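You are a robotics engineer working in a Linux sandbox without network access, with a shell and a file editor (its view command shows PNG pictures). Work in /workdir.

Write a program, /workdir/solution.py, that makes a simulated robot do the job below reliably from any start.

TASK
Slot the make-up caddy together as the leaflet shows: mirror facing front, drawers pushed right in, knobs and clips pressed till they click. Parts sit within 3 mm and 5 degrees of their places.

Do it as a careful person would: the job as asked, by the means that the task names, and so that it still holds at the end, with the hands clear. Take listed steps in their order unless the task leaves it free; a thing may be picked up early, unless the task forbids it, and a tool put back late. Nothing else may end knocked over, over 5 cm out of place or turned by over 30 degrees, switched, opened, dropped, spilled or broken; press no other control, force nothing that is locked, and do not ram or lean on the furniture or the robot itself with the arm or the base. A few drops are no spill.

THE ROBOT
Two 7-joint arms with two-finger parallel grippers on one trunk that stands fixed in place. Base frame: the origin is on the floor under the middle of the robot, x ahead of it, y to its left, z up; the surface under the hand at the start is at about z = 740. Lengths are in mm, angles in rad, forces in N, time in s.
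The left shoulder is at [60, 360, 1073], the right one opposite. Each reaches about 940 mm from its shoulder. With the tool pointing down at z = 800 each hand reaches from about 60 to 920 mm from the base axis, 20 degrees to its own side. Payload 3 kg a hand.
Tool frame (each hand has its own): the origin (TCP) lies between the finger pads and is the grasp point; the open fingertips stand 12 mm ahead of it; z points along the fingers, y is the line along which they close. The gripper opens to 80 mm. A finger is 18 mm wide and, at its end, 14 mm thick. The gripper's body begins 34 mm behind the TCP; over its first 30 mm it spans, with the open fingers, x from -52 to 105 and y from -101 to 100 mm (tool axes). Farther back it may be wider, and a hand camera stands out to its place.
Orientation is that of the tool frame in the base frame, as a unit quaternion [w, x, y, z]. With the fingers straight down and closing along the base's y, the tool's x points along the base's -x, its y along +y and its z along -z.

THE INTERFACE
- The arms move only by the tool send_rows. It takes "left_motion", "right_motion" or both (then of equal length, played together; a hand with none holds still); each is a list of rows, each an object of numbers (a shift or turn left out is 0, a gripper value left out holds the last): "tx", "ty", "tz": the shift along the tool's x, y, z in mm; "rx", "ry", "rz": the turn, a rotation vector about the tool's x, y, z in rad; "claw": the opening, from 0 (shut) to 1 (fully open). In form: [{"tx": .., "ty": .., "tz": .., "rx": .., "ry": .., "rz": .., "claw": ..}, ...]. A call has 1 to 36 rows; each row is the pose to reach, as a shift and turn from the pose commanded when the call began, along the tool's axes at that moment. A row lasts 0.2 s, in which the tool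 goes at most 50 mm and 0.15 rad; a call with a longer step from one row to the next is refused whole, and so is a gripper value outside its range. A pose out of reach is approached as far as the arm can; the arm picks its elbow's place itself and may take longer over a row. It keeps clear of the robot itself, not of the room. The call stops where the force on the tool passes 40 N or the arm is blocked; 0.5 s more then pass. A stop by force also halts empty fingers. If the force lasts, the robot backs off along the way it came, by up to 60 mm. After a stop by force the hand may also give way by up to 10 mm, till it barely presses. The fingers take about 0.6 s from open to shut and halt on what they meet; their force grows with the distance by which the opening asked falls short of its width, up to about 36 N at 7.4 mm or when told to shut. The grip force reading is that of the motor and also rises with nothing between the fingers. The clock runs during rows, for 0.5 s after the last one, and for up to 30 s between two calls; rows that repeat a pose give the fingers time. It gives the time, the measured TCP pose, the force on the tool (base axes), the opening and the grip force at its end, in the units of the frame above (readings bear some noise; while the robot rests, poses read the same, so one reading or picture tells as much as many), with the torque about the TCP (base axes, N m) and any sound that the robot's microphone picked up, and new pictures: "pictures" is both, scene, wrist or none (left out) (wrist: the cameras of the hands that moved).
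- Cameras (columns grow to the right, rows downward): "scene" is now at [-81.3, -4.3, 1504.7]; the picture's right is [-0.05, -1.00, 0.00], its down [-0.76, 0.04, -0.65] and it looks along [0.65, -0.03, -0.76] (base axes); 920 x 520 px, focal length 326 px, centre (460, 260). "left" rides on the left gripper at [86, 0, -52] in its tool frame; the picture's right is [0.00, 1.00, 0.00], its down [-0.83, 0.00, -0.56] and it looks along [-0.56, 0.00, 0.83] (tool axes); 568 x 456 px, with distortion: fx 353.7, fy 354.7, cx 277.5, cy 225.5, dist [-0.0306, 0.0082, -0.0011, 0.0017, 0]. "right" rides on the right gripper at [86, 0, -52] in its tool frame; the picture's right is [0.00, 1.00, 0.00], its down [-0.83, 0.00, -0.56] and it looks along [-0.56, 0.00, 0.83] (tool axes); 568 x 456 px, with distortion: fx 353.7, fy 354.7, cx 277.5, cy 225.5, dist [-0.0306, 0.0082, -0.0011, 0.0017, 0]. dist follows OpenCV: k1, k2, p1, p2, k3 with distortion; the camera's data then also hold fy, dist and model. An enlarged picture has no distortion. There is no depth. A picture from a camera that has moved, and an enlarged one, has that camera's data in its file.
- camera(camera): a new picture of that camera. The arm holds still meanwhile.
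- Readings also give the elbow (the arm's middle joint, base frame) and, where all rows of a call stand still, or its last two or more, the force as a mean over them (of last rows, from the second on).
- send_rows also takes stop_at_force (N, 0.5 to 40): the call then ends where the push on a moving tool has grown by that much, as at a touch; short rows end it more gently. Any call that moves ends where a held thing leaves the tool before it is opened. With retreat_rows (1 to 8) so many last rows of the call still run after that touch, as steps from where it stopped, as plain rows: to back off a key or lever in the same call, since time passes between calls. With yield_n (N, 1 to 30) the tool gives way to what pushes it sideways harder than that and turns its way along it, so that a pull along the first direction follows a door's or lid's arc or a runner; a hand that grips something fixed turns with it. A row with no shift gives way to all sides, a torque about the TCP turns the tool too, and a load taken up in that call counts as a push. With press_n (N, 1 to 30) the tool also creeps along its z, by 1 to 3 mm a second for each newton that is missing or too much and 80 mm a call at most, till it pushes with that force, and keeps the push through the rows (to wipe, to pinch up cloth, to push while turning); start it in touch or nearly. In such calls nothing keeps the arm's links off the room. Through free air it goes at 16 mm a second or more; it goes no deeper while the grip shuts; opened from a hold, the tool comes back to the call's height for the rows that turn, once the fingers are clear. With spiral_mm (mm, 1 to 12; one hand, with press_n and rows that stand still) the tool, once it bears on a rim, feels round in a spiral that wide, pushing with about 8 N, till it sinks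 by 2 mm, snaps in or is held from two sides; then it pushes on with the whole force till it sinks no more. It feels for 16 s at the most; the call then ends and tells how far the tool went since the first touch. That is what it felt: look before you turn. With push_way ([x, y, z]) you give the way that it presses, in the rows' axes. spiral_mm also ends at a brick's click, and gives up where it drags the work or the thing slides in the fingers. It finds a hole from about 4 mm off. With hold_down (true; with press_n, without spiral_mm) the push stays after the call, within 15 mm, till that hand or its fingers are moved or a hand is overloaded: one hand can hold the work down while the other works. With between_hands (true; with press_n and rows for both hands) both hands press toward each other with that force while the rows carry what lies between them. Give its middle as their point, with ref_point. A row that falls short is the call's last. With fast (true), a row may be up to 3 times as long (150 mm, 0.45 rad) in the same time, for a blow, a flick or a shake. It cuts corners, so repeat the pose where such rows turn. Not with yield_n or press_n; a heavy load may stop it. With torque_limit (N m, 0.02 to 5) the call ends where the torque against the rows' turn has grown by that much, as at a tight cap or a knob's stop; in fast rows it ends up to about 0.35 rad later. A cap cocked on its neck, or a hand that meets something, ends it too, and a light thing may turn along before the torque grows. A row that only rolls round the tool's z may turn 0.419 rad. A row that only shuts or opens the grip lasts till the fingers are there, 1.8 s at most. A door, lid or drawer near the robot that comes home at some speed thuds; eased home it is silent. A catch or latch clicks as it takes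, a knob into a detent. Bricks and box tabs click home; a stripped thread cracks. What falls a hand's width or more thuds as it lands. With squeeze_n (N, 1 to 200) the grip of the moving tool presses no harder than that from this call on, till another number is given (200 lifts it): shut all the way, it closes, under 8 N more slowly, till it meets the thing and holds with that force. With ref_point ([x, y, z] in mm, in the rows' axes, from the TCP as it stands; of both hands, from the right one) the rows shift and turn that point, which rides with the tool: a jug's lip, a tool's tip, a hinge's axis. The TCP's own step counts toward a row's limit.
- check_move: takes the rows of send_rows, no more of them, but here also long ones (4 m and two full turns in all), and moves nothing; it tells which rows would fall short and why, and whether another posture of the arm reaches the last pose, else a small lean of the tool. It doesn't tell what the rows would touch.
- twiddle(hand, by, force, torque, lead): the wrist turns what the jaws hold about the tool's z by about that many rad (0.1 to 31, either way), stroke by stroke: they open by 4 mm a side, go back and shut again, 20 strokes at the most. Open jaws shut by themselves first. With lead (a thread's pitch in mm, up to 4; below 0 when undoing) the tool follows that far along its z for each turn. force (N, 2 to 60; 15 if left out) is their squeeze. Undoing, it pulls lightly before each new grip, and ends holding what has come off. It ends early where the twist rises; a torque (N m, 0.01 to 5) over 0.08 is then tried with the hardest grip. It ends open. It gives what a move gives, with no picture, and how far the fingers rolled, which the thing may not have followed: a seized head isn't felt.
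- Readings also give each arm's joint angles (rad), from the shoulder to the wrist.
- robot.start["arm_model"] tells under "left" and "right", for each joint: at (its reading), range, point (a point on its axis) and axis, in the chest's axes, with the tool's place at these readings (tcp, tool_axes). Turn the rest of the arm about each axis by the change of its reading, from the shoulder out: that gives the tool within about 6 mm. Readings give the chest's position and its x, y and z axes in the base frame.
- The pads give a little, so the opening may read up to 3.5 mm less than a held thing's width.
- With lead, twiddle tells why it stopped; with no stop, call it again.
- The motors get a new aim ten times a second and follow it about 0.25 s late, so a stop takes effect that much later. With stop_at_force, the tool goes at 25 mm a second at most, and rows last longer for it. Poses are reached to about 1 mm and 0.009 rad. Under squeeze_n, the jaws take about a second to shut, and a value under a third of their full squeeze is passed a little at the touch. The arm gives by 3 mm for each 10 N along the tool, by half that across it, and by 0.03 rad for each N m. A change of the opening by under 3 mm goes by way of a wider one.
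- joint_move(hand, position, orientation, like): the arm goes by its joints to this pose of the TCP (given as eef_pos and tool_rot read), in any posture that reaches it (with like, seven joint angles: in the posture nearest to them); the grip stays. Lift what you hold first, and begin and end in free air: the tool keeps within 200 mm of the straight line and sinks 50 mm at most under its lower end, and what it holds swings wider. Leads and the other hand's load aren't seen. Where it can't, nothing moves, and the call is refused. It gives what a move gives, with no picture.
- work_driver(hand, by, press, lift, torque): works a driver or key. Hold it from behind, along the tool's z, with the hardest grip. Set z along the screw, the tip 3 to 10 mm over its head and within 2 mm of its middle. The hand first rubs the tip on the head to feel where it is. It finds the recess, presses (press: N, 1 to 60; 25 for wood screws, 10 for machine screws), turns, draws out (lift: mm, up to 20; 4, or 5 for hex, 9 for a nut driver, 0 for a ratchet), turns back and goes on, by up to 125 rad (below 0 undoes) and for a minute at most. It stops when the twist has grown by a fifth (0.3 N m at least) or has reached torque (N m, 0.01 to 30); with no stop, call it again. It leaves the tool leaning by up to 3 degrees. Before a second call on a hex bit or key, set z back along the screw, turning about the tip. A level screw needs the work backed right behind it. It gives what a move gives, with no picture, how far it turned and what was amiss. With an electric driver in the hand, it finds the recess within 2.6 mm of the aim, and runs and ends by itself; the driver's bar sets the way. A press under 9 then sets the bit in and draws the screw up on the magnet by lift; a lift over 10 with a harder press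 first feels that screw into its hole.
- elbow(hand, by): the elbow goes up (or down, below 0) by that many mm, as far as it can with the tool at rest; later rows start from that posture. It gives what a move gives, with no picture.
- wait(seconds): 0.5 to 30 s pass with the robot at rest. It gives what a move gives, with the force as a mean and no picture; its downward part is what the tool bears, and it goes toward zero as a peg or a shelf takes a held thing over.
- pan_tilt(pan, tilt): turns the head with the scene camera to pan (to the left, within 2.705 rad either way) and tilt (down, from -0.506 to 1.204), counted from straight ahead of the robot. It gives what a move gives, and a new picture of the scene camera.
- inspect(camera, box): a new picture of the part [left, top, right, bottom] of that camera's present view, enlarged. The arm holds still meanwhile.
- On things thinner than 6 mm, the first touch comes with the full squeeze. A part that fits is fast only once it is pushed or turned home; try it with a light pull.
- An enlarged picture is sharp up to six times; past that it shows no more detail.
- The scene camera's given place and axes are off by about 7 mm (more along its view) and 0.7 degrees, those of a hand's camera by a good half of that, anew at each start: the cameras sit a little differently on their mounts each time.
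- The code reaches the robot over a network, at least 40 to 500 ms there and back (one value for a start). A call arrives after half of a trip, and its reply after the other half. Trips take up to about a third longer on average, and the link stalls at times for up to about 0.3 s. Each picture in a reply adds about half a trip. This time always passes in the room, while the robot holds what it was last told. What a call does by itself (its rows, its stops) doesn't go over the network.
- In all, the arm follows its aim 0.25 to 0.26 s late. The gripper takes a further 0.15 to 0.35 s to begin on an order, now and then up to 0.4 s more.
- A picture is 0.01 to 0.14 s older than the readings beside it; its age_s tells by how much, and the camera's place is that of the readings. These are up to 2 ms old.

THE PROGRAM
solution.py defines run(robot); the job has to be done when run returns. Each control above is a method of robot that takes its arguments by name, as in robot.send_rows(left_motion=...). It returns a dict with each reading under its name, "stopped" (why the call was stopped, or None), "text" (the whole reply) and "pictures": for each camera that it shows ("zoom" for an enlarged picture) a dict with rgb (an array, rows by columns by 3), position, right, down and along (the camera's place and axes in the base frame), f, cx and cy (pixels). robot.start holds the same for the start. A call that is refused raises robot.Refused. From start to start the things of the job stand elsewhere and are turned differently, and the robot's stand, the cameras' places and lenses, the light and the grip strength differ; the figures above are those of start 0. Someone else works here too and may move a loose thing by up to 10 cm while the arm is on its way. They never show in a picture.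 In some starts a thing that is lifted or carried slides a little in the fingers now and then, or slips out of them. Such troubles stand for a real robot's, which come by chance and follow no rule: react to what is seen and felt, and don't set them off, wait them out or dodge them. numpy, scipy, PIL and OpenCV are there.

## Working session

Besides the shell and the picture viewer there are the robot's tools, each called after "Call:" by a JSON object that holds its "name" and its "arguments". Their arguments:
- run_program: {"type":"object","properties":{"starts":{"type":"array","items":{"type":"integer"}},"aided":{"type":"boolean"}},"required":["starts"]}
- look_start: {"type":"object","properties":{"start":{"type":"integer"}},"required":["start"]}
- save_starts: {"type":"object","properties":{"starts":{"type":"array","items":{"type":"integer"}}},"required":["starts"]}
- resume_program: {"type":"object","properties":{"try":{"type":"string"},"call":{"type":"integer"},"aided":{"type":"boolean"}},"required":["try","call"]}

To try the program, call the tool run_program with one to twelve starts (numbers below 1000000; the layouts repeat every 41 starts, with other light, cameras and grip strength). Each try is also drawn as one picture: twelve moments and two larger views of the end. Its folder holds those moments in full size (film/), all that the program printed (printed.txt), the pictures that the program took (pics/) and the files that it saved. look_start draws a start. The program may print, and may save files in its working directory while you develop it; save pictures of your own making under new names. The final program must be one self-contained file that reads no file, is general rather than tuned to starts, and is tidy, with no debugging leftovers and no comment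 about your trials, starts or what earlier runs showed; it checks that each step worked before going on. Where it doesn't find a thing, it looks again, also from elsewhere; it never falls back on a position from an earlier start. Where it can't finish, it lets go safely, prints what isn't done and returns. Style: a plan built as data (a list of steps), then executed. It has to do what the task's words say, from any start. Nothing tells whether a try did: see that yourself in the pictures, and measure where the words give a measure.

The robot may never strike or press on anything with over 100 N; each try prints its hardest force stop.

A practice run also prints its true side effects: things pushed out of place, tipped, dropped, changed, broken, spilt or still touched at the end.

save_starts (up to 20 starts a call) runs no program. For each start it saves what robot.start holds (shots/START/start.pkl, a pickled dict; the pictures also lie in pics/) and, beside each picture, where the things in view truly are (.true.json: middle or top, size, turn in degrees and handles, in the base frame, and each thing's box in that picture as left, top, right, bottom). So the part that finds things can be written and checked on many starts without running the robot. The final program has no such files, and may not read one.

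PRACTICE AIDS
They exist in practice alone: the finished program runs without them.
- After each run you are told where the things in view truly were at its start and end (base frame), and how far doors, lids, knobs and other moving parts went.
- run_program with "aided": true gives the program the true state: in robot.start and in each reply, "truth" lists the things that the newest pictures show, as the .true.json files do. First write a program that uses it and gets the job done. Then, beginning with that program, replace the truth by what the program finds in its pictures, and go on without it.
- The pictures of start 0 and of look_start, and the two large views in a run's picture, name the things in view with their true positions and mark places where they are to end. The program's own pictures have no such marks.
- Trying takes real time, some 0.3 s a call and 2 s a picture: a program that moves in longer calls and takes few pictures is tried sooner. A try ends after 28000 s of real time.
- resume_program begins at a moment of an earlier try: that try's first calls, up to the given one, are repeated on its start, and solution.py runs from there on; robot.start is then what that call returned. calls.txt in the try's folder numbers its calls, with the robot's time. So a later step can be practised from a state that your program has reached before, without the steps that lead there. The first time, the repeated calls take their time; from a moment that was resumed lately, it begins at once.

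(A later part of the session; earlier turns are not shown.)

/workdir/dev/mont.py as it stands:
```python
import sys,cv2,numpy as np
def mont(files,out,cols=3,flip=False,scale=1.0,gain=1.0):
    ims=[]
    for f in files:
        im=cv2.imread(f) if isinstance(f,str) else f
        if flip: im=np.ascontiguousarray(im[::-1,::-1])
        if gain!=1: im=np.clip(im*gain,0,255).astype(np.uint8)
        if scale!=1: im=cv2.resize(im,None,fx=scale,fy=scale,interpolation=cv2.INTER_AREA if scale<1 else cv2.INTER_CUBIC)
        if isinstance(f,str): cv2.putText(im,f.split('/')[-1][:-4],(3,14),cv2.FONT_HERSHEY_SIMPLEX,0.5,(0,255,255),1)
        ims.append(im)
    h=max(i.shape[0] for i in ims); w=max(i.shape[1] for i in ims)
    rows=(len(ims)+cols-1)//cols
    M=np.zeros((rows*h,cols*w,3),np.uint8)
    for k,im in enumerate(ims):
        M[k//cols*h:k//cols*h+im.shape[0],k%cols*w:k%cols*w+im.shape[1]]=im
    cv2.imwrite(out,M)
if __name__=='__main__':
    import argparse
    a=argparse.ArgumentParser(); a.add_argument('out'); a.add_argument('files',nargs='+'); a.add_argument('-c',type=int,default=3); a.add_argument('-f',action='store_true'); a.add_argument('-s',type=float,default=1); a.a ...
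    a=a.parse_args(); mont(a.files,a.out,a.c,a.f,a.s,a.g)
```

```bash
cd /workdir && cat dev/wrap.py dev/build.py dev/replay.py dev/dry.py dev/t14.py dev/show.sh; ls dev runs
```

```text
# ===== development wrapper =====
import os, pickle, time, traceback, copy, base64, zlib, sys
np.set_printoptions(precision=2, suppress=True, linewidth=170)
class Dev:
    n = 0; calls = 0; clock = 0.; truth = {}; f = None; quiet = 0; bench = None; t0 = time.time(); keep = True
def log(*a):
    if Dev.f is None: Dev.f = open('log.txt', 'w')
    print(*a, file=Dev.f, flush=True)
def say(*a): log(*a); print(*a)
def overlay(view, bodies, scene):
    im = np.clip(view.rgb[..., ::-1] * 1.2, 0, 255).astype(np.uint8); k = 1.5
    im = cv2.resize(im, None, fx=k, fy=k, interpolation=cv2.INTER_CUBIC)
    P, D = view.edges_of(bodies, scene) if bodies else ([], [])
    if len(P):
        px, d, n = view.across(P, D); off, cl = view.nearest_edge(px, n, 1.5)
        ok = (cl > .3) & (abs(off) < 2.5 * np.hypot(.4, .15 * view.focal / d))
        for p, o in zip(px, ok): cv2.circle(im, tuple(np.int32(((p + .5) * k - .5) * 16)), 14, (0, 255, 0) if o else (0, 0, 255), -1, cv2.LINE_AA, 4)
    return np.ascontiguousarray(im[::-1, ::-1]) if view.pose[2, 1] > 0 else im
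SHAPES = {id(v): k for k, v in list(globals().items()) if isinstance(v, Shape)}
SHAPES.update({id(r[1]): f'RACKS[{i}][1]' for i, r in enumerate(RACKS)})
def pack(b): return (b.name, SHAPES.get(id(b.shape)) or ((b.shape.solids[0].centres, b.shape.solids[0].radii) if isinstance(b.shape.solids[0], Balls) else None), b.pose)
def packview(v): return dict(png=cv2.imencode('.webp', v.rgb, [cv2.IMWRITE_WEBP_QUALITY, 97])[1], f=v.focal, c=v.centre, pose=v.pose, screens=[pack(b) for b in v.screens], cast=v.cast)
_init = View.__init__
def _vinit(self, picture, pose, screens=(), cast=(0, 0)): _init(self, picture, pose, screens, cast); self.cast = cast
View.__init__ = _vinit
_fit, _find = fit, find
def fit(guesses, views, scene):
    Dev.n += 1; tag = f'f{Dev.n:03d}'
    pickle.dump(dict(views=[packview(v) for v in views], scene=[pack(b) for b in scene], guesses=[([pack(b) for b in g.bodies], g.spread, g.anchor) for g in guesses]), open(tag + '.pkl', 'wb'))
    t = time.time(); r = _fit(guesses, views, scene)
    log(f'  {tag} {time.time() - t:.1f}s', *[f'| {g.bodies[0].name} {g.step} sup {g.support:.2f} n {g.seen}' for g in guesses])
    ims = [overlay(v, sum((g.bodies for g in guesses), []), scene) for v in views]
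    cv2.imwrite(tag + '.jpg', np.hstack([cv2.resize(i, (i.shape[1] * 684 // i.shape[0], 684)) for i in ims]), [1, 88])
    return r
_track = track
def track(bodies, spread, widening, views, scene, anchor=None):
    global fit
    Dev.n += 1; tag = f'f{Dev.n:03d}'; P0 = bodies[0].pose; M0 = bodies[0].middle
    pickle.dump(dict(views=[packview(v) for v in views], scene=[pack(b) for b in scene], guesses=[([pack(b) for b in bodies], spread, anchor)]), open(tag + '.pkl', 'wb'))
    t = time.time(); logged, fit = fit, _fit
    try: r = _track(bodies, spread, widening, views, scene, anchor)
    finally: fit = logged
    A = frame(*M0) if anchor is None else anchor
    log(f'  {tag} {time.time() - t:.1f}s track {bodies[0].name} {untwist(inv(A) @ bodies[0].pose @ inv(P0) @ A)} sup {r:.2f}')
    ims = [overlay(v, bodies, scene) for v in views]
    cv2.imwrite(tag + '.jpg', np.hstack([cv2.resize(i, (i.shape[1] * 684 // i.shape[0], 684)) for i in ims]), [1, 88])
    return r
def find(group, view, others, level, inside):
    Dev.n += 1; tag = f'f{Dev.n:03d}'
    pickle.dump(dict(views=[packview(view)], scene=[pack(b) for b in others], find=(group[0].name, SHAPES[id(group[0].shape)]), level=level, racks=Dev.bench.racks), open(tag + '.pkl', 'wb'))
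    t = time.time(); q, pose = _find(group, view, others, level, inside)
    log(f'  {tag} {time.time() - t:.1f}s find {group[0].name} q {q:.2f}', None if pose is None else untwist(pose))
    b = [] if pose is None else [Body('x', group[0].shape, pose)]
    cv2.imwrite(tag + '.jpg', overlay(view, b, b + others), [1, 88])
    return q, pose
class Tap:
    def __init__(s, robot): s._r = robot; s.start = robot.start; s.Refused = robot.Refused
    def __getattr__(s, name):
        def call(**kw):
            r = getattr(s._r, name)(**kw); Dev.calls += 1
            tr = r.get('truth'); tr = tr.get('things') if isinstance(tr, dict) else tr
            if tr: Dev.truth = tr
            if 'clock' in r: Dev.clock = r['clock']
            h = kw.get('hand') or ('left' if 'left_motion' in kw else 'right' if 'right_motion' in kw else None)
            if h:
                rows = kw.get(h + '_motion') or [{}]; opt = {k: v for k, v in kw.items() if not k.endswith('_motion') and k not in ('hand', 'position', 'orientation', 'like')}
                last = np.array([rows[-1].get(k, 0) for k in ('tx', 'ty', 'tz')])
                extra = [l for l in r['text'].split('\n') if (':' not in l[:22] or 'ound' in l) and 'joints allow' not in l and l != r['stopped']] + [f'{k}={v}' for k, v in r.items() if not k.startswith(('left', 'right', 'chest', 'head')) and not k.startswith('stop') and k not in ('clock', 'text', 'pictures', 'truth')]
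                log(f'#{Dev.calls} {Dev.clock:.1f} {h[0]} {name[:5]} n{len(rows)} {last.round(1)}', rows[-1].get('claw', ''), opt or '', '->', np.array(r[h + '_eef_pos']), 'F', np.array(r[h + '_wrist_force']), 'T', np.array(r[h + '_torque']), 'w', r[h + '_grip_width'], ('STOP ' + r['stopped'].replace('the force on the tool changed by as much as was asked', 'force').split('; the commanded')[0]) if r['stopped'] else '', ' '.join(extra)[:300])
            return r
        return call
_binit = Bench.__init__
def _bench(self, robot, jobs): _binit(self, robot, jobs); Dev.bench = self
Bench.__init__ = _bench
_ls = least_squares
def least_squares(*a, **k):
    r = _ls(*a, **k); log('  ls', r.x, 'rms', np.std(r.fun[:-18]) * .4); return r
def state_of(b):
    par = lambda p: None if p is None else p.name
    return dict(things=[(n, SHAPES[id(t.shape)], t.local, par(t.parent)) for n, t in b.things.items()], racks=b.racks, calls=Dev.calls,
                cams={c.name: (c.mount, c.cast, c.focal, c.centre, c.size) for c in (b.left.camera, b.right.camera, b.head)},
                loads={h.name: h.load and h.load.name for h in (b.left, b.right)}, arms={h.name: h.arm.__dict__ for h in (b.left, b.right)})
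def restore(b, st):
    hands = {'left': b.left, 'right': b.right}
    b.things = {n: Body(n, eval(s), l) for n, s, l, p in st['things']}
    for n, s, l, p in st['things']: b[n].parent = hands.get(p) or b.things.get(p)
    set_racks(b, st['racks'])
    b.head = Camera.__new__(Camera); b.head.name, b.head.robot = 'scene', b.robot
    for c in (b.left.camera, b.right.camera, b.head): c.mount, c.cast, c.focal, c.centre, c.size = st['cams'][c.name]
    for n, h in hands.items(): h.load = b.things.get(st['loads'][n])
    Dev.calls = st['calls']
_rate = best_grasp
def best_grasp(bench, hand, part, *a):
    t = time.time(); m, g = _rate(bench, hand, part, *a); log(f'  grasp {time.time() - t:.1f}s {m:.1f}', hand.name, part.name, g and f'{g.pose[:3, 3]} z {g.pose[:3, 2]} x {g.pose[:3, 0]} turn {g.turn} lean {g.lean}'); return m, g
_mis = misplacement
def misplacement(bench, part, views):
    H = bench.jobs[part.name].home; r = _mis(bench, part, views); log('  PLACED', part.name, untwist(frame(*-H[:3, 3]) @ part.local @ inv(H) @ frame(*H[:3, 3])), np.array(r)); return r
_sight = sight
def sight(bench, hand, job, views):
    r = _sight(bench, hand, job, views); log('  sight: mates off', untwist(inv(bench['base'].pose) @ r)[:3], 'in hand', untwist(hand.load.local @ hand.grasp.pose)); return r
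SKIP_LOST = True
def snapshot_loss(bench, k):
    for body in [b for b in bench.things.values() if b.local is None]:
        say('LOST', body.name, 'step', k, 'at', untwist(body.last_seen), 'call', Dev.calls)
        for h in bench.hands: bench.park(h)
        spot = body.last_seen[:3, 3] * [1, 1, 0] + [0, 0, 750]
        pts = spot + np.array([(x, y, 0) for x in (-120, 0, 120) for y in (-120, 0, 120)])
        views = [bench.head_picture(padded(pts, 150))]
        for h in bench.hands:
            for hd in (range(-60, 1, 20), range(20, 81, 20)):
                try: v = bench.look(h, pts, 60, headings=hd, slopes=(56, 70), distances=(380,))
                except Trouble: v = None
                if v: views.append(v)
                log('  truth', [(t['name'], t.get('centre'), t.get('size'), t.get('yaw')) for t in Dev.truth if np.linalg.norm(np.subtract(t.get('centre', [0, 0, 0]), spot)) < 250])
        pickle.dump(dict(views=[packview(v) for v in views], scene=[pack(b) for b in bench.scene], lost=(body.name, SHAPES[id(body.shape)], body.last_seen), racks=bench.racks), open(f'lost{k:02d}.pkl', 'wb'))
        for i, v in enumerate(views): cv2.imwrite(f'lost{k:02d}_{i}.jpg', overlay(v, [], []))
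        body.parent, body.local = None, frame(2000, 0, 0)
        if body.name in bench.jobs and body.shape not in MOVABLE: body.parent, body.local = bench['base'], bench.jobs[body.name].home
RESUME = None; STOP = None; HOOK = None
_run = run
def run(robot):
    if RESUME:
        st = pickle.loads(zlib.decompress(base64.b64decode(RESUME))); start = dict(robot.start)
        start.update(arm_model=st['arm_model'], pictures={h: dict(position=[0, 0, 0], along=[0, 0, 1], down=[0, 1, 0], f=1, cx=0, cy=0, rgb=np.zeros((2, 2, 3))) for h in ('left', 'right')})
        if 'left_eef_pos' not in start: start.update({k: v for k, v in robot.wait(seconds=.5).items() if k != 'pictures'})
        tap = Tap(robot); tap.start = start
    else: tap = Tap(robot)
    def wrapped(k, label, action):
        def go(bench, *a):
            if RESUME and k == FIRST and not bench.things: restore(bench, st)
            if k and not os.path.exists(f'state{k:02d}.pkl'):
                pickle.dump(dict(state_of(bench), k=k, arm_model=tap.start['arm_model']), open(f'state{k:02d}.pkl', 'wb'))
            log(f'== step {k} {label} calls {Dev.calls} clock {Dev.clock:.0f} real {time.time() - Dev.t0:.0f}')
            try: return action(bench, *a)
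            except Trouble as e:
                log('TROUBLE', e)
                if isinstance(e, Dropped) and SKIP_LOST: return snapshot_loss(bench, k)
                raise
        return go
    PLAN[:] = [(s[0], wrapped(k, s[0], s[1]), *s[2:]) for k, s in enumerate(PLAN)][FIRST if RESUME else 0:STOP]
    if HOOK: PLAN.append(('hook', wrapped(STOP or 99, 'hook', HOOK)))
    try: _run(tap)
    except Exception: say(traceback.format_exc())
    log(f'end clock {Dev.clock:.0f} real {time.time() - Dev.t0:.0f} calls {Dev.calls}')
    b = Dev.bench
    for t in b.scene: log(t.name, getattr(t.parent, 'name', None), untwist(t.local))
import glob,sys,argparse,zlib,base64,pickle
a=argparse.ArgumentParser(); a.add_argument('--final',action='store_true'); a.add_argument('--resume'); a.add_argument('--stop',type=int); a.add_argument('--hook'); a.add_argument('--first',type=int); a=a.parse_args()
s=''.join(open(f).read() for f in sorted(glob.glob('/workdir/src/[0-9]*.py')))
if not a.final:
    s+=open('/workdir/dev/wrap.py').read()
    if a.resume:
        r,k=a.resume.split(':'); raw=open(glob.glob(f'/workdir/runs/{r}*/state{int(k):02d}.pkl')[0],'rb').read()
        s+=f'RESUME = {base64.b64encode(zlib.compress(raw))!r}\n'; s+=f'FIRST = {a.first or int(k)}\n'; print('resume at call',pickle.loads(raw)['calls'])
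    if a.stop: s+=f'STOP = {a.stop}\n'
    if a.hook: s+=open(f'/workdir/dev/{a.hook}').read()+'\nHOOK = hook\n'
compile(s,'solution.py','exec'); open('/workdir/solution.py','w').write(s); print(s.count('\n'),'lines')
"""dry run from a saved state: python dev/replay.py RUN STEP [N]"""
import sys
RUN,K=sys.argv[1],int(sys.argv[2]); N=int(sys.argv[3]) if len(sys.argv)>3 and sys.argv[3][0]!='-' else 1
sys.argv=[a for a in sys.argv if a[0]=='-']; sys.argv.insert(0,'x')
exec(open('/workdir/dev/dry.py').read())
st=load(glob.glob(f'/workdir/runs/{RUN}*/state{K:02d}.pkl')[0]); n=int(glob.glob(f'/workdir/runs/{RUN}*')[0].split('start')[1])
begin(n%41%30)
B.things={nm:Body(nm,eval(s),l) for nm,s,l,p in st['things']}
for nm,s,l,p in st['things']: B[nm].parent=B.things.get(p)
set_racks(B,st['racks'])
_j=Hand.jump
def jump(h,pose,q):
    P=h.arm.forward(np.linspace(h.joints,q,20))[0][:,:3,3]
    builtins.print('      jump',h.name,h.pose[:3,3],h.joints,'->',pose[:3,3],pose[:3,2],q,'low',P[:,2].min().round()); _j(h,pose,q)
Hand.jump=jump
for label,action,*args in PLAN[K:K+N]:
    R.label=label; builtins.print(label); action(B,*args)
"""kinematic dry run with perfect perception: python dev/dry.py starts..."""
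import sys,os
os.environ['OMP_NUM_THREADS']=os.environ['OPENBLAS_NUM_THREADS']='1'
exec(open('/workdir/dev/lib.py').read())
import traceback,builtins
V='-v' in sys.argv
class Fake:
    class Refused(Exception): pass
    def __init__(s,start):
        s.start=start; s.state={k:v for k,v in start.items() if k not in('pictures',)}; s.n=0; s.worst={}
    def put(s,h,pose,q):
        s.state[h+'_eef_pos']=pose[:3,3]; s.state[h+'_tool_rot']=np.roll(Rotation.from_matrix(pose[:3,:3]).as_quat(),1); s.state[h+'_joint angles']=q
    def reply(s): s.n+=1; return dict(s.state,stopped=None,text='click',heard='snap')
    def joint_move(s,hand,position,orientation,like):
        s.put(hand,read_pose(position,orientation),like); return s.reply()
    def wait(s,seconds): return s.reply()
    def send_rows(s,**k):
        for h in('left','right'):
            rows=k.get(h+'_motion')
            if not rows: continue
            H=getattr(B,h); P=H.pose@twist([[r.get(a,0)*f for a,f in zip(('tx','ty','tz','rx','ry','rz'),[1]*3+[180/np.pi]*3)] for r in rows])
            (q,),(aw,)=H.arm.follow(np.array([[H.pose,*P]]),H.joints[None]); q,aw=q[1:],aw[1:]
            if np.isinf(aw).any() or abs(np.diff(np.r_[H.joints[None],q],axis=0)).max()>1.2: note(f'{h} rows infeasible at {P[-1][:3,3]} jump {abs(np.diff(np.r_[H.joints[None],q],axis=0)).max(0)}')
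            if 'tx' in rows[0]:
                c=H.clearance(P,q,H.other.bodies(),20).min()
                if c<10: note(f'{h} near other arm {c:.0f}')
                load,H.load=H.load,None
                for b in B.scene+B.surroundings:
                    if b is load or (s.label=='turn the base to the hands' and load): continue
                    c=H.clearance(P,q,[b],3).min()
                    if c<.5 and not(H.opening<1): note(f'{h} hand touches {b.name} {c:.1f}')
                H.load=load
            s.put(h,P[-1],q[-1])
            if 'claw' in rows[-1]:
                w=rows[-1]['claw']*80
                if w==0 and GR[0] and GR[0].width and sys._getframe(4).f_code.co_name=='grip': w=GR[0].width-.5
                s.state[h+'_grip_width']=w
        return s.reply()
def note(m):
    if (R.label,m[:28]) not in NOTES: NOTES.add((R.label,m[:28])); builtins.print('   !',R.label,':',m)
GR=[None]; _bg=best_grasp
def best_grasp(bench,hand,part,*a):
    t=time.time(); m,g=_bg(bench,hand,part,*a); GR[0]=g
    if V or (g and m<-6 and sys._getframe(1).f_code.co_name=='grip'): builtins.print(f'     {hand.name} {part.name} {m:.1f} {time.time()-t:.1f}s',g and f'{g.pose[:3,3]} z {g.pose[:3,2]} x {g.pose[:3,0]} turn {g.turn} lean {g.lean}')
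    if (not g or m<-6.5) and W and (sys._getframe(1).f_code.co_name=='grip' or sys._getframe(3).f_code.co_name=='make_room' or sys._getframe(1).f_code.co_name=='reach_for'): why(bench,hand,part,*a)
    return m,g
W='-w' in sys.argv
def why(bench,hand,part,grasps,later,along=()):
    out=[]
    for g in grasps:
        poses=np.array([backed(g.seat(part)@g.pose,d) for d in(70,25,0)]+[p@g.pose for p in later]+[backed(later[-1]@g.pose,30)])
        q,aw=[np.concatenate(r,1)[0] for r in zip(*map(hand.arm.follow,[poses[None,:3],poses[None,3:]]))]; bad=[]
        for b in bench.obstacles(hand,[part]):
            c=hand.clearance(poses,q,[b],5,g.opening)
            if c.min()<2.5: bad.append((round(c.min(),1),b.name,int(c.argmin())))
        out.append((np.isinf(aw).any()*100-min([b[0] for b in bad]+[3]),f'        {g.pose[:3,3]} z {g.pose[:3,2]} x {g.pose[:3,0]} t{g.turn} l{g.lean} aw {aw.max():.1f}@{aw.argmax()} '+' '.join(f'{n}@{k}:{c:.1f}' for c,n,k in sorted(bad)[:4])))
    builtins.print('      why',part.name); [builtins.print(o[1]) for o in sorted(out)[:6]]
_fw=Bench.free_way
def fw(self,hand,goal,posture):
    r=_fw(self,hand,goal,posture); obstacles=self.obstacles(hand)+hand.other.bodies()
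    if r is None and '-n' in sys.argv:
        q=np.linspace(hand.joints,posture,20); P=hand.arm.forward(q)[0]
        builtins.print('      no way',hand.name,hand.pose[:3,3],'->',goal[:3,3],goal[:3,2],hand.joints,posture,[(b.name,hand.clearance(P,q,[b],30).round().tolist()) for b in obstacles if hand.clearance(P,q,[b],30).min()<24])
    return r
Bench.free_way=fw
def fake_locate(self,bodies,spot,radius=0):
    for b in bodies:
        if b.shape is KNOB and b.pose[2,2]>-.9: z=b.pose[:3,2]; b.pose=frame(*b.pose[:2,3],740,rz=np.degrees(np.arctan2(z[1],z[0])))@frame(z=6.5,ry=88)
Bench.locate=fake_locate
_sa=set_aside
def set_aside(bench,thing,site):
    a=thing.middle; t=time.time(); r=_sa(bench,thing,site); builtins.print('     aside',R.label,':',thing.name,a,'->',thing.middle,r,f'{time.time()-t:.0f}s'); return r
def fit(gs,views,scene):
    for g in gs: g.support=1.
    return 1.
refine=fit
track=lambda *a: 1.
Hand.picture=lambda s,p: 1
if not V: print=lambda *a: None
def fake_survey(bench,n):
    dice=np.random.default_rng(n)
    t=json.load(open(f'/workdir/shots/{n%30}/pics/000_scene.true.json')); t=t['things'] if isinstance(t,dict) else t
    get=lambda name:[x for x in t if x['name']==name]
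    for h in(bench.left,bench.right): h.line(raised(h.pose,max(1070-h.pose[2,3],1))); bench.park(h)
    for name,shape,_,parts in RACKS:
        bench.things[name]=Body(name,shape); bench.things.update({p:Body(p,f,pose,bench[name]) for p,f,pose in parts})
    set_racks(bench,frame(*get('long back board')[0]['centre'][:2],740))
    bench.things.update({name:Body(name,shape) for name,shape in {**LARGE_THINGS,**SMALL_THINGS}.items()})
    at=lambda x,z,d=0: frame(*x['centre'][:2],z,rz=x['yaw']+d)
    bench['base'].pose=at(get('caddy base')[0],752,0)
    if n>=30: bench['base'].pose=bench['base'].pose@frame(rz=180)
    for nm,x in zip(('lower drawer','upper drawer'),get('small drawer')): bench[nm].pose=at(x,740)
    bench['cup'].pose=at(get('brush cup')[0],740); bench['shelf'].pose=at(get('drawer shelf')[0],756); bench['window board'].pose=at(get('window board')[0],756)
    bench['upper knob'].pose=bench.racks@frame(-45.5,-25,22); bench['lower knob'].pose=bench.racks@frame(-45.5,25,22)
    todo=[('left clip',frame()),('right clip',frame())]+[[],[('lower knob',frame(z=6.5,ry=88))],[('lower knob',frame(z=16,rx=180))]][n%3]
    for nm,rest in todo:
        bench[nm].local=None
        while 1:
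            p=bench.racks@frame(dice.uniform(-200,-75),dice.uniform(-160,150),rz=dice.uniform(0,360))@rest
            if room_for(bench[nm].shape.skin,p[None],bench.scene,20)[0]>GAP: break
        bench[nm].pose=p
GAP=12
for st in PLAN:
    if st[1] is mount: st[2].force=.01
_mis=misplacement; FIRST=set()
def misplacement(bench,part,views):
    if (part.name,R) not in FIRST and '-p' in sys.argv and [st for st in PLAN if st[0]==part.name][0][2].pushes and 'drawer' not in part.name: FIRST.add((part.name,R)); part.local=raised(bench.jobs[part.name].home,3)
    return _mis(bench,part,views)
def begin(n):
    global R,B,NOTES
    R=Fake(load(f'/workdir/shots/{n%30}/start.pkl')); R.label='survey'; NOTES=set(); B=Bench(R,JOBS); fake_survey(B,n)
for n in [int(a) for a in sys.argv[1:] if a[0]!='-']:
    t0=time.time(); begin(n)
    builtins.print('== start',n)
    for label,action,*args in PLAN[1:]:
        R.label=label
        if V: builtins.print('  ',label,f'{time.time()-t0:.0f}s')
        try: action(B,*args)
        except Trouble as e:
            builtins.print('   TROUBLE',label,':',e)
            for h in(B.left,B.right): h.load=None; h.busy=False; R.put(h.name,B.parking(h),h.arm.solve(B.parking(h))[0][0]); h.read(R.state); h.aimed=h.pose
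            if action is mount: B[args[0].part].parent=B['base']; B[args[0].part].local=args[0].home
    builtins.print('   site',untwist(B['base'].pose)[[0,1,5]],'calls',R.n,f'{time.time()-t0:.0f}s',flush=True)
import os
os.environ['OMP_NUM_THREADS']=os.environ['OPENBLAS_NUM_THREADS']='1'
exec(open('/workdir/dev/lev.py').read().split("if __name__")[0])
ims=[]
for f in sorted(glob.glob('runs/022*/lost*.pkl')):
    views,sc,d=loadfit(f); n,s,last=d['lost']; b=Body(n,eval(s)); others=list(sc.values())
    t=time.time(); q,p=seek([b],views[1:],others,np.r_[last[:2,3],740.],200,lambda s: np.ones(len(s),bool))
    print(f,n,f'{q:.2f} {time.time()-t:.0f}s',untwist(p),flush=True); b.pose=p
    ims+=[overlay(v,[b],others+[b],1) for v in views[1:5]]
mont(ims,'pics/a.png',4,scale=.8)
#!/bin/bash
# show.sh RUN FROM [TO]
sed -n "/== step $2 /,/== step ${3:-99} \|^end clock/p" /workdir/runs/$1*/log.txt | grep -v "send_ n1 .*w [2-8][0-9]\.\|joint n1.*w [0-9.]* *$" | sed "s/ T \[[^]]*\]//; s/{'stop_at_force': \([0-9.]*\)}/<\1>/; s/  */ /g; s/send_ //" | cut -c1-${W:-170}
dev:
base.py
build.py
cal1.py
cal2.py
col.py
crop.py
dry.py
ex1.py
ex2.py
ex3.py
ex4.py
ex5.py
ex6.py
ex7.py
h_err.py
h_ik.py
lev.py
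lib.py
meas.py
mont.py
replay.py
show.sh
sub.py
t1.py
t10.py
t11.py
t12.py
t13.py
t14.py
t2.py
t3.py
t4.py
t5.py
t6.py
t7.py
t8.py
t9.py
wrap.py

runs:
002_start1
004_start0
005_start0
006_start0
007_start1
007_start10
007_start2
007_start23
007_start27
007_start29
007_start3
007_start5
007_start7
007_start9
008_start0
009_start0
010_start0
011_start0
012_start0
013_start0
014_start0
015_start0
016_start0
017_start0
017_start2
017_start3
018_start0
019_start0
020_start0
021_start0
022_start1
022_start10
022_start11
022_start12
022_start13
022_start3
022_start4
022_start5
022_start6
022_start7
022_start8
022_start9
```

```bash
cd /workdir && cat dev/lev.py dev/lib.py dev/sub.py; ls runs/022_start1 | head -30; ls runs/022_start1 | tail -12; for s in 1 3 4 5 6 7 8 9 10 11 12 13; do echo "--- $s"; grep -v "from its place" runs/022_start$s/printed.txt | cut -c1-200 | head -12; done
```

```text
exec(open('/workdir/dev/lib.py').read())
def unpack(t):
    n,s,p=t
    if s is None: return None
    return Body(n, eval(s) if isinstance(s,str) else Shape(None,[Balls(*s)],step=0), p)
def unview(d):
    return View(dict(rgb=cv2.imdecode(d['png'],1),f=d['f'],cx=d['c'][0],cy=d['c'][1]),d['pose'],[b for b in map(unpack,d['screens']) if b],d['cast'])
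def loadfit(f):
    d=load(f); return [unview(v) for v in d['views']],{b.name:b for b in map(unpack,d['scene'])},d
if __name__=='__main__':
  import collections
  res=collections.defaultdict(list)
  for f in sorted(glob.glob('runs/017_start*/f0[4-9]?.pkl')):
    d=load(f)
    if 'guesses' not in d or len(d['views'])<2 or len(d['guesses'])<2: continue
    views,sc,d=loadfit(f); base=sc['base']
    grp=[sc[b[0]] for b in d['guesses'][1][0]]
    for v in views:
        g=Guess([base],(.7,.7,.7,.05,.05,.2)); P0=base.pose
        refine([g],[v],list(sc.values())); B=base.pose; M=B@inv(P0); base.pose=P0
        if g.seen<120: continue
        for b in grp:
            if 'post' not in b.name: continue
            L=inv(P0)@b.pose; L2=L.copy(); L2[2,3]=0
            w=Body('w',b.shape,B@L2)
            pts,dirs=v.edges_of([w],[x for x in sc.values() if x is not b]+[w])
            if not len(pts): continue
            px,dep,n=v.across(pts,dirs); off,cl=v.nearest_edge(px,n,4)
            gz=((v.project(pts+[0,0,1])[0]-px)*n).sum(1)
            loc=place(inv(w.pose),pts)
            ok=(abs(dirs[:,2])<.05)&(cl>.5)&(abs(gz)>.6*v.focal/dep)
            for z,o in zip(loc[ok,2],(off/gz)[ok]): res[round(z,1)].append(o)
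  for z in sorted(res): print(z,len(res[z]),np.percentile(res[z],[25,50,75]))
import glob,sys,pickle,time,json
import numpy as np,cv2
sys.path.insert(0,'/workdir/dev')
from mont import mont
for _f in sorted(glob.glob('/workdir/src/[0-9]*.py')):
    exec(compile(open(_f).read(),_f,'exec'))
def load(f): return pickle.load(open(f,'rb'))
def overlay(view,bodies,scene,scale=2,flip=True,gain=1.2):
    im=cv2.resize(np.clip(view.rgb[...,::-1]*gain,0,255).astype(np.uint8),None,fx=scale,fy=scale,interpolation=cv2.INTER_CUBIC)
    P,D=view.edges_of(bodies,scene)
    if len(P):
        px,d,n=view.across(P,D); off,cl=view.nearest_edge(px,n,1.5)
        ok=(cl>.3)&(abs(off)<2*np.hypot(.4,.15*view.focal/d))
        for p,o in zip(px,ok):
            cv2.circle(im,tuple(np.int32(((p+.5)*scale-.5)*16)),int(8*scale),(0,255,0) if o else (0,0,255),-1,cv2.LINE_AA,4)
    return np.ascontiguousarray(im[::-1,::-1]) if flip and view.pose[2,1]>0 else im
def oldview(f,h,cal=True):
    import meas
    d=load('/workdir/runs/'+f+'.pkl'); p=meas.L0(f,h) if cal else d['pic']
    T=aim(p['position'],p['along'],p['down']); v=View(p,T); v.state=d['state']; v.extra=d['extra']; return v
def toolpose(st,h):
    T=np.eye(4); q=st[h+'_tool_rot']; T[:3,:3]=Rotation.from_quat([*q[1:],q[0]]).as_matrix(); T[:3,3]=st[h+'_eef_pos']; return T
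np.set_printoptions(precision=2,suppress=True,linewidth=170)
def rectify(view,T,ur,vr,s=5,w=0,outline=None,gain=1.3,grid=10):
    """T: frame whose x,y span the plane"""
    u=np.arange(ur[0],ur[1],1/s); v=np.arange(vr[1],vr[0],-1/s)
    U,V=np.meshgrid(u,v); px=view.project(place(T,np.stack([U,V,U*0+w],-1)))[0].astype('f')
    im=np.clip(cv2.remap(np.ascontiguousarray(view.rgb[...,::-1]),px,None,cv2.INTER_CUBIC)*gain,0,255).astype(np.uint8)
    ov=im.copy()
    if grid:
        for a in np.arange(np.ceil(ur[0]/grid)*grid,ur[1],grid):
            c=int(round((a-ur[0])*s)); cv2.line(ov,(c,0),(c,im.shape[0]),(255,255,0),1); cv2.putText(im,f'{a:g}',(c+1,10),0,0.35,(0,255,255),1)
        for a in np.arange(np.ceil(vr[0]/grid)*grid,vr[1],grid):
            c=int(round((vr[1]-a)*s)); cv2.line(ov,(0,c),(im.shape[1],c),(255,255,0),1); cv2.putText(im,f'{a:g}',(0,c-1),0,0.35,(0,255,255),1)
        im=cv2.addWeighted(im,.85,ov,.15,0)
    for loop in outline or []:
        p=np.c_[(loop[:,0]-ur[0])*s,(vr[1]-loop[:,1])*s]
        cv2.polylines(im,[np.int32(p*16)],True,(0,255,0),1,cv2.LINE_AA,4)
    return im
def sub(f,a,b,n=1):
    s=open(f).read(); assert s.count(a)>=1,(f,a); s=s.replace(a,b) if n==0 else s.replace(a,b,n); open(f,'w').write(s)
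calls.txt
f001.jpg
f001.pkl
f002.jpg
f002.pkl
f003.jpg
f003.pkl
f004.jpg
f004.pkl
f005.jpg
f005.pkl
f006.jpg
f006.pkl
f007.jpg
f007.pkl
f008.jpg
f008.pkl
f009.jpg
f009.pkl
f010.jpg
f010.pkl
f011.jpg
f011.pkl
f012.jpg
f012.pkl
f013.jpg
f013.pkl
f014.jpg
f014.pkl
f015.jpg
state11.pkl
state12.pkl
state13.pkl
state14.pkl
state15.pkl
state16.pkl
state17.pkl
state18.pkl
state19.pkl
state20.pkl
state21.pkl
state22.pkl
--- 1
cup: the caddy is not where it was.
The caddy is assembled.
--- 3
LOST right side wall step 6 at [598.04 -93.08 765.44   0.39   0.19  90.19] call 140
right divider: the left hand met something on its way.
upper knob: the upper knob does not go in.
upper knob: the upper knob does not go in.
upper knob: the upper knob does not go in.
upper knob: the upper knob does not go in.
Not done: upper knob; mirror; right clip; left clip; cup.
--- 4
LOST shelf step 13 at [ 726.12 -389.32  912.33    0.19   -0.32  -90.01] call 332
upper drawer: the upper drawer does not sit right.
upper drawer: the upper drawer does not sit right.
upper drawer: the upper drawer does not sit right.
upper drawer: the upper drawer does not sit right.
Not done: upper drawer; lower knob; upper knob; mirror; right clip; left clip; cup.
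--- 5
LOST right divider step 11 at [631.32 -23.27 958.49   0.24  -0.37  67.9 ] call 261
LOST window board step 14 at [ 606.62 -176.11  980.86    3.72   12.22  -31.89] call 374
upper knob: the upper knob does not go in.
upper knob: the upper knob is not seen in the hand.
upper knob: the upper knob is not seen in the hand.
upper knob: the upper knob is not seen in the hand.
Not done: upper knob; mirror; right clip; left clip; cup.
--- 6
right clip: the right clip does not go in.
right clip: the right clip does not go in.
right clip: the right clip does not go in.
left clip: the left clip is stuck.
The caddy is assembled.
--- 7
lower knob: the lower knob does not go in.
lower knob: the lower knob does not go in.
lower knob: the lower knob does not go in.
lower knob: the lower knob does not go in.
Not done: lower knob; upper knob; mirror; right clip; left clip; cup.
--- 8
right pocket front: the left hand met something on its way.
left pocket front: the left hand met something on its way.
window board: the right hand met something on its way.
window board: the right hand met something on its way.
lower knob: the right hand met something on its way.
lower knob: the lower knob does not go in.
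lower knob: the left hand met something on its way.
lower knob: the lower knob does not go in.
Not done: lower knob; upper knob; mirror; right clip; left clip; cup.
Traceback (most recent call last):
  File "solution.py", line 2188, in run
    try: _run(tap)
--- 9
clear the site: there is no room to grip the left clip.
lower knob: the lower knob does not go in.
lower knob: the lower knob does not go in.
lower knob: the lower knob does not go in.
lower knob: the lower knob does not go in.
Not done: lower knob; upper knob; mirror; right clip; left clip; cup.
--- 10
LOST right side wall step 6 at [576.59 196.04 960.51  -0.11   0.16   0.03] call 191
right side wall: the left arm was stopped on its way.
right side wall: not found: right side wall.
right side wall: not found: right side wall.
right side wall: not found: right side wall.
Not done: right side wall; left side wall; back board; right pocket front; left pocket front; right divider; left divider; shelf; window board; lower drawer; upper drawer; lower knob; upper knob; mirr
--- 11
left divider: the left hand met something on its way.
shelf: the left hand met something on its way.
cup: the cup does not sit right.
cup: the cup does not sit right.
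cup: the cup does not sit right.
cup: the cup does not sit right.
Not done: cup.
--- 12
lower drawer: there is no free way for the right hand.
lower drawer: there is no free way for the right hand.
lower drawer: there is no free way for the right hand.
lower drawer: there is no free way for the right hand.
Not done: lower drawer; upper drawer; lower knob; upper knob; mirror; right clip; left clip; cup.
--- 13
find the parts: not found: upper knob.
find the parts: the left hand met something on its way.
find the parts: not found: upper knob.
find the parts: not found: upper knob.
Not done: find the parts; right post wall; clear the site; turn the base to the hands; left post wall; clear round the caddy; right side wall; left side wall; back board; right pocket front; left pock
```

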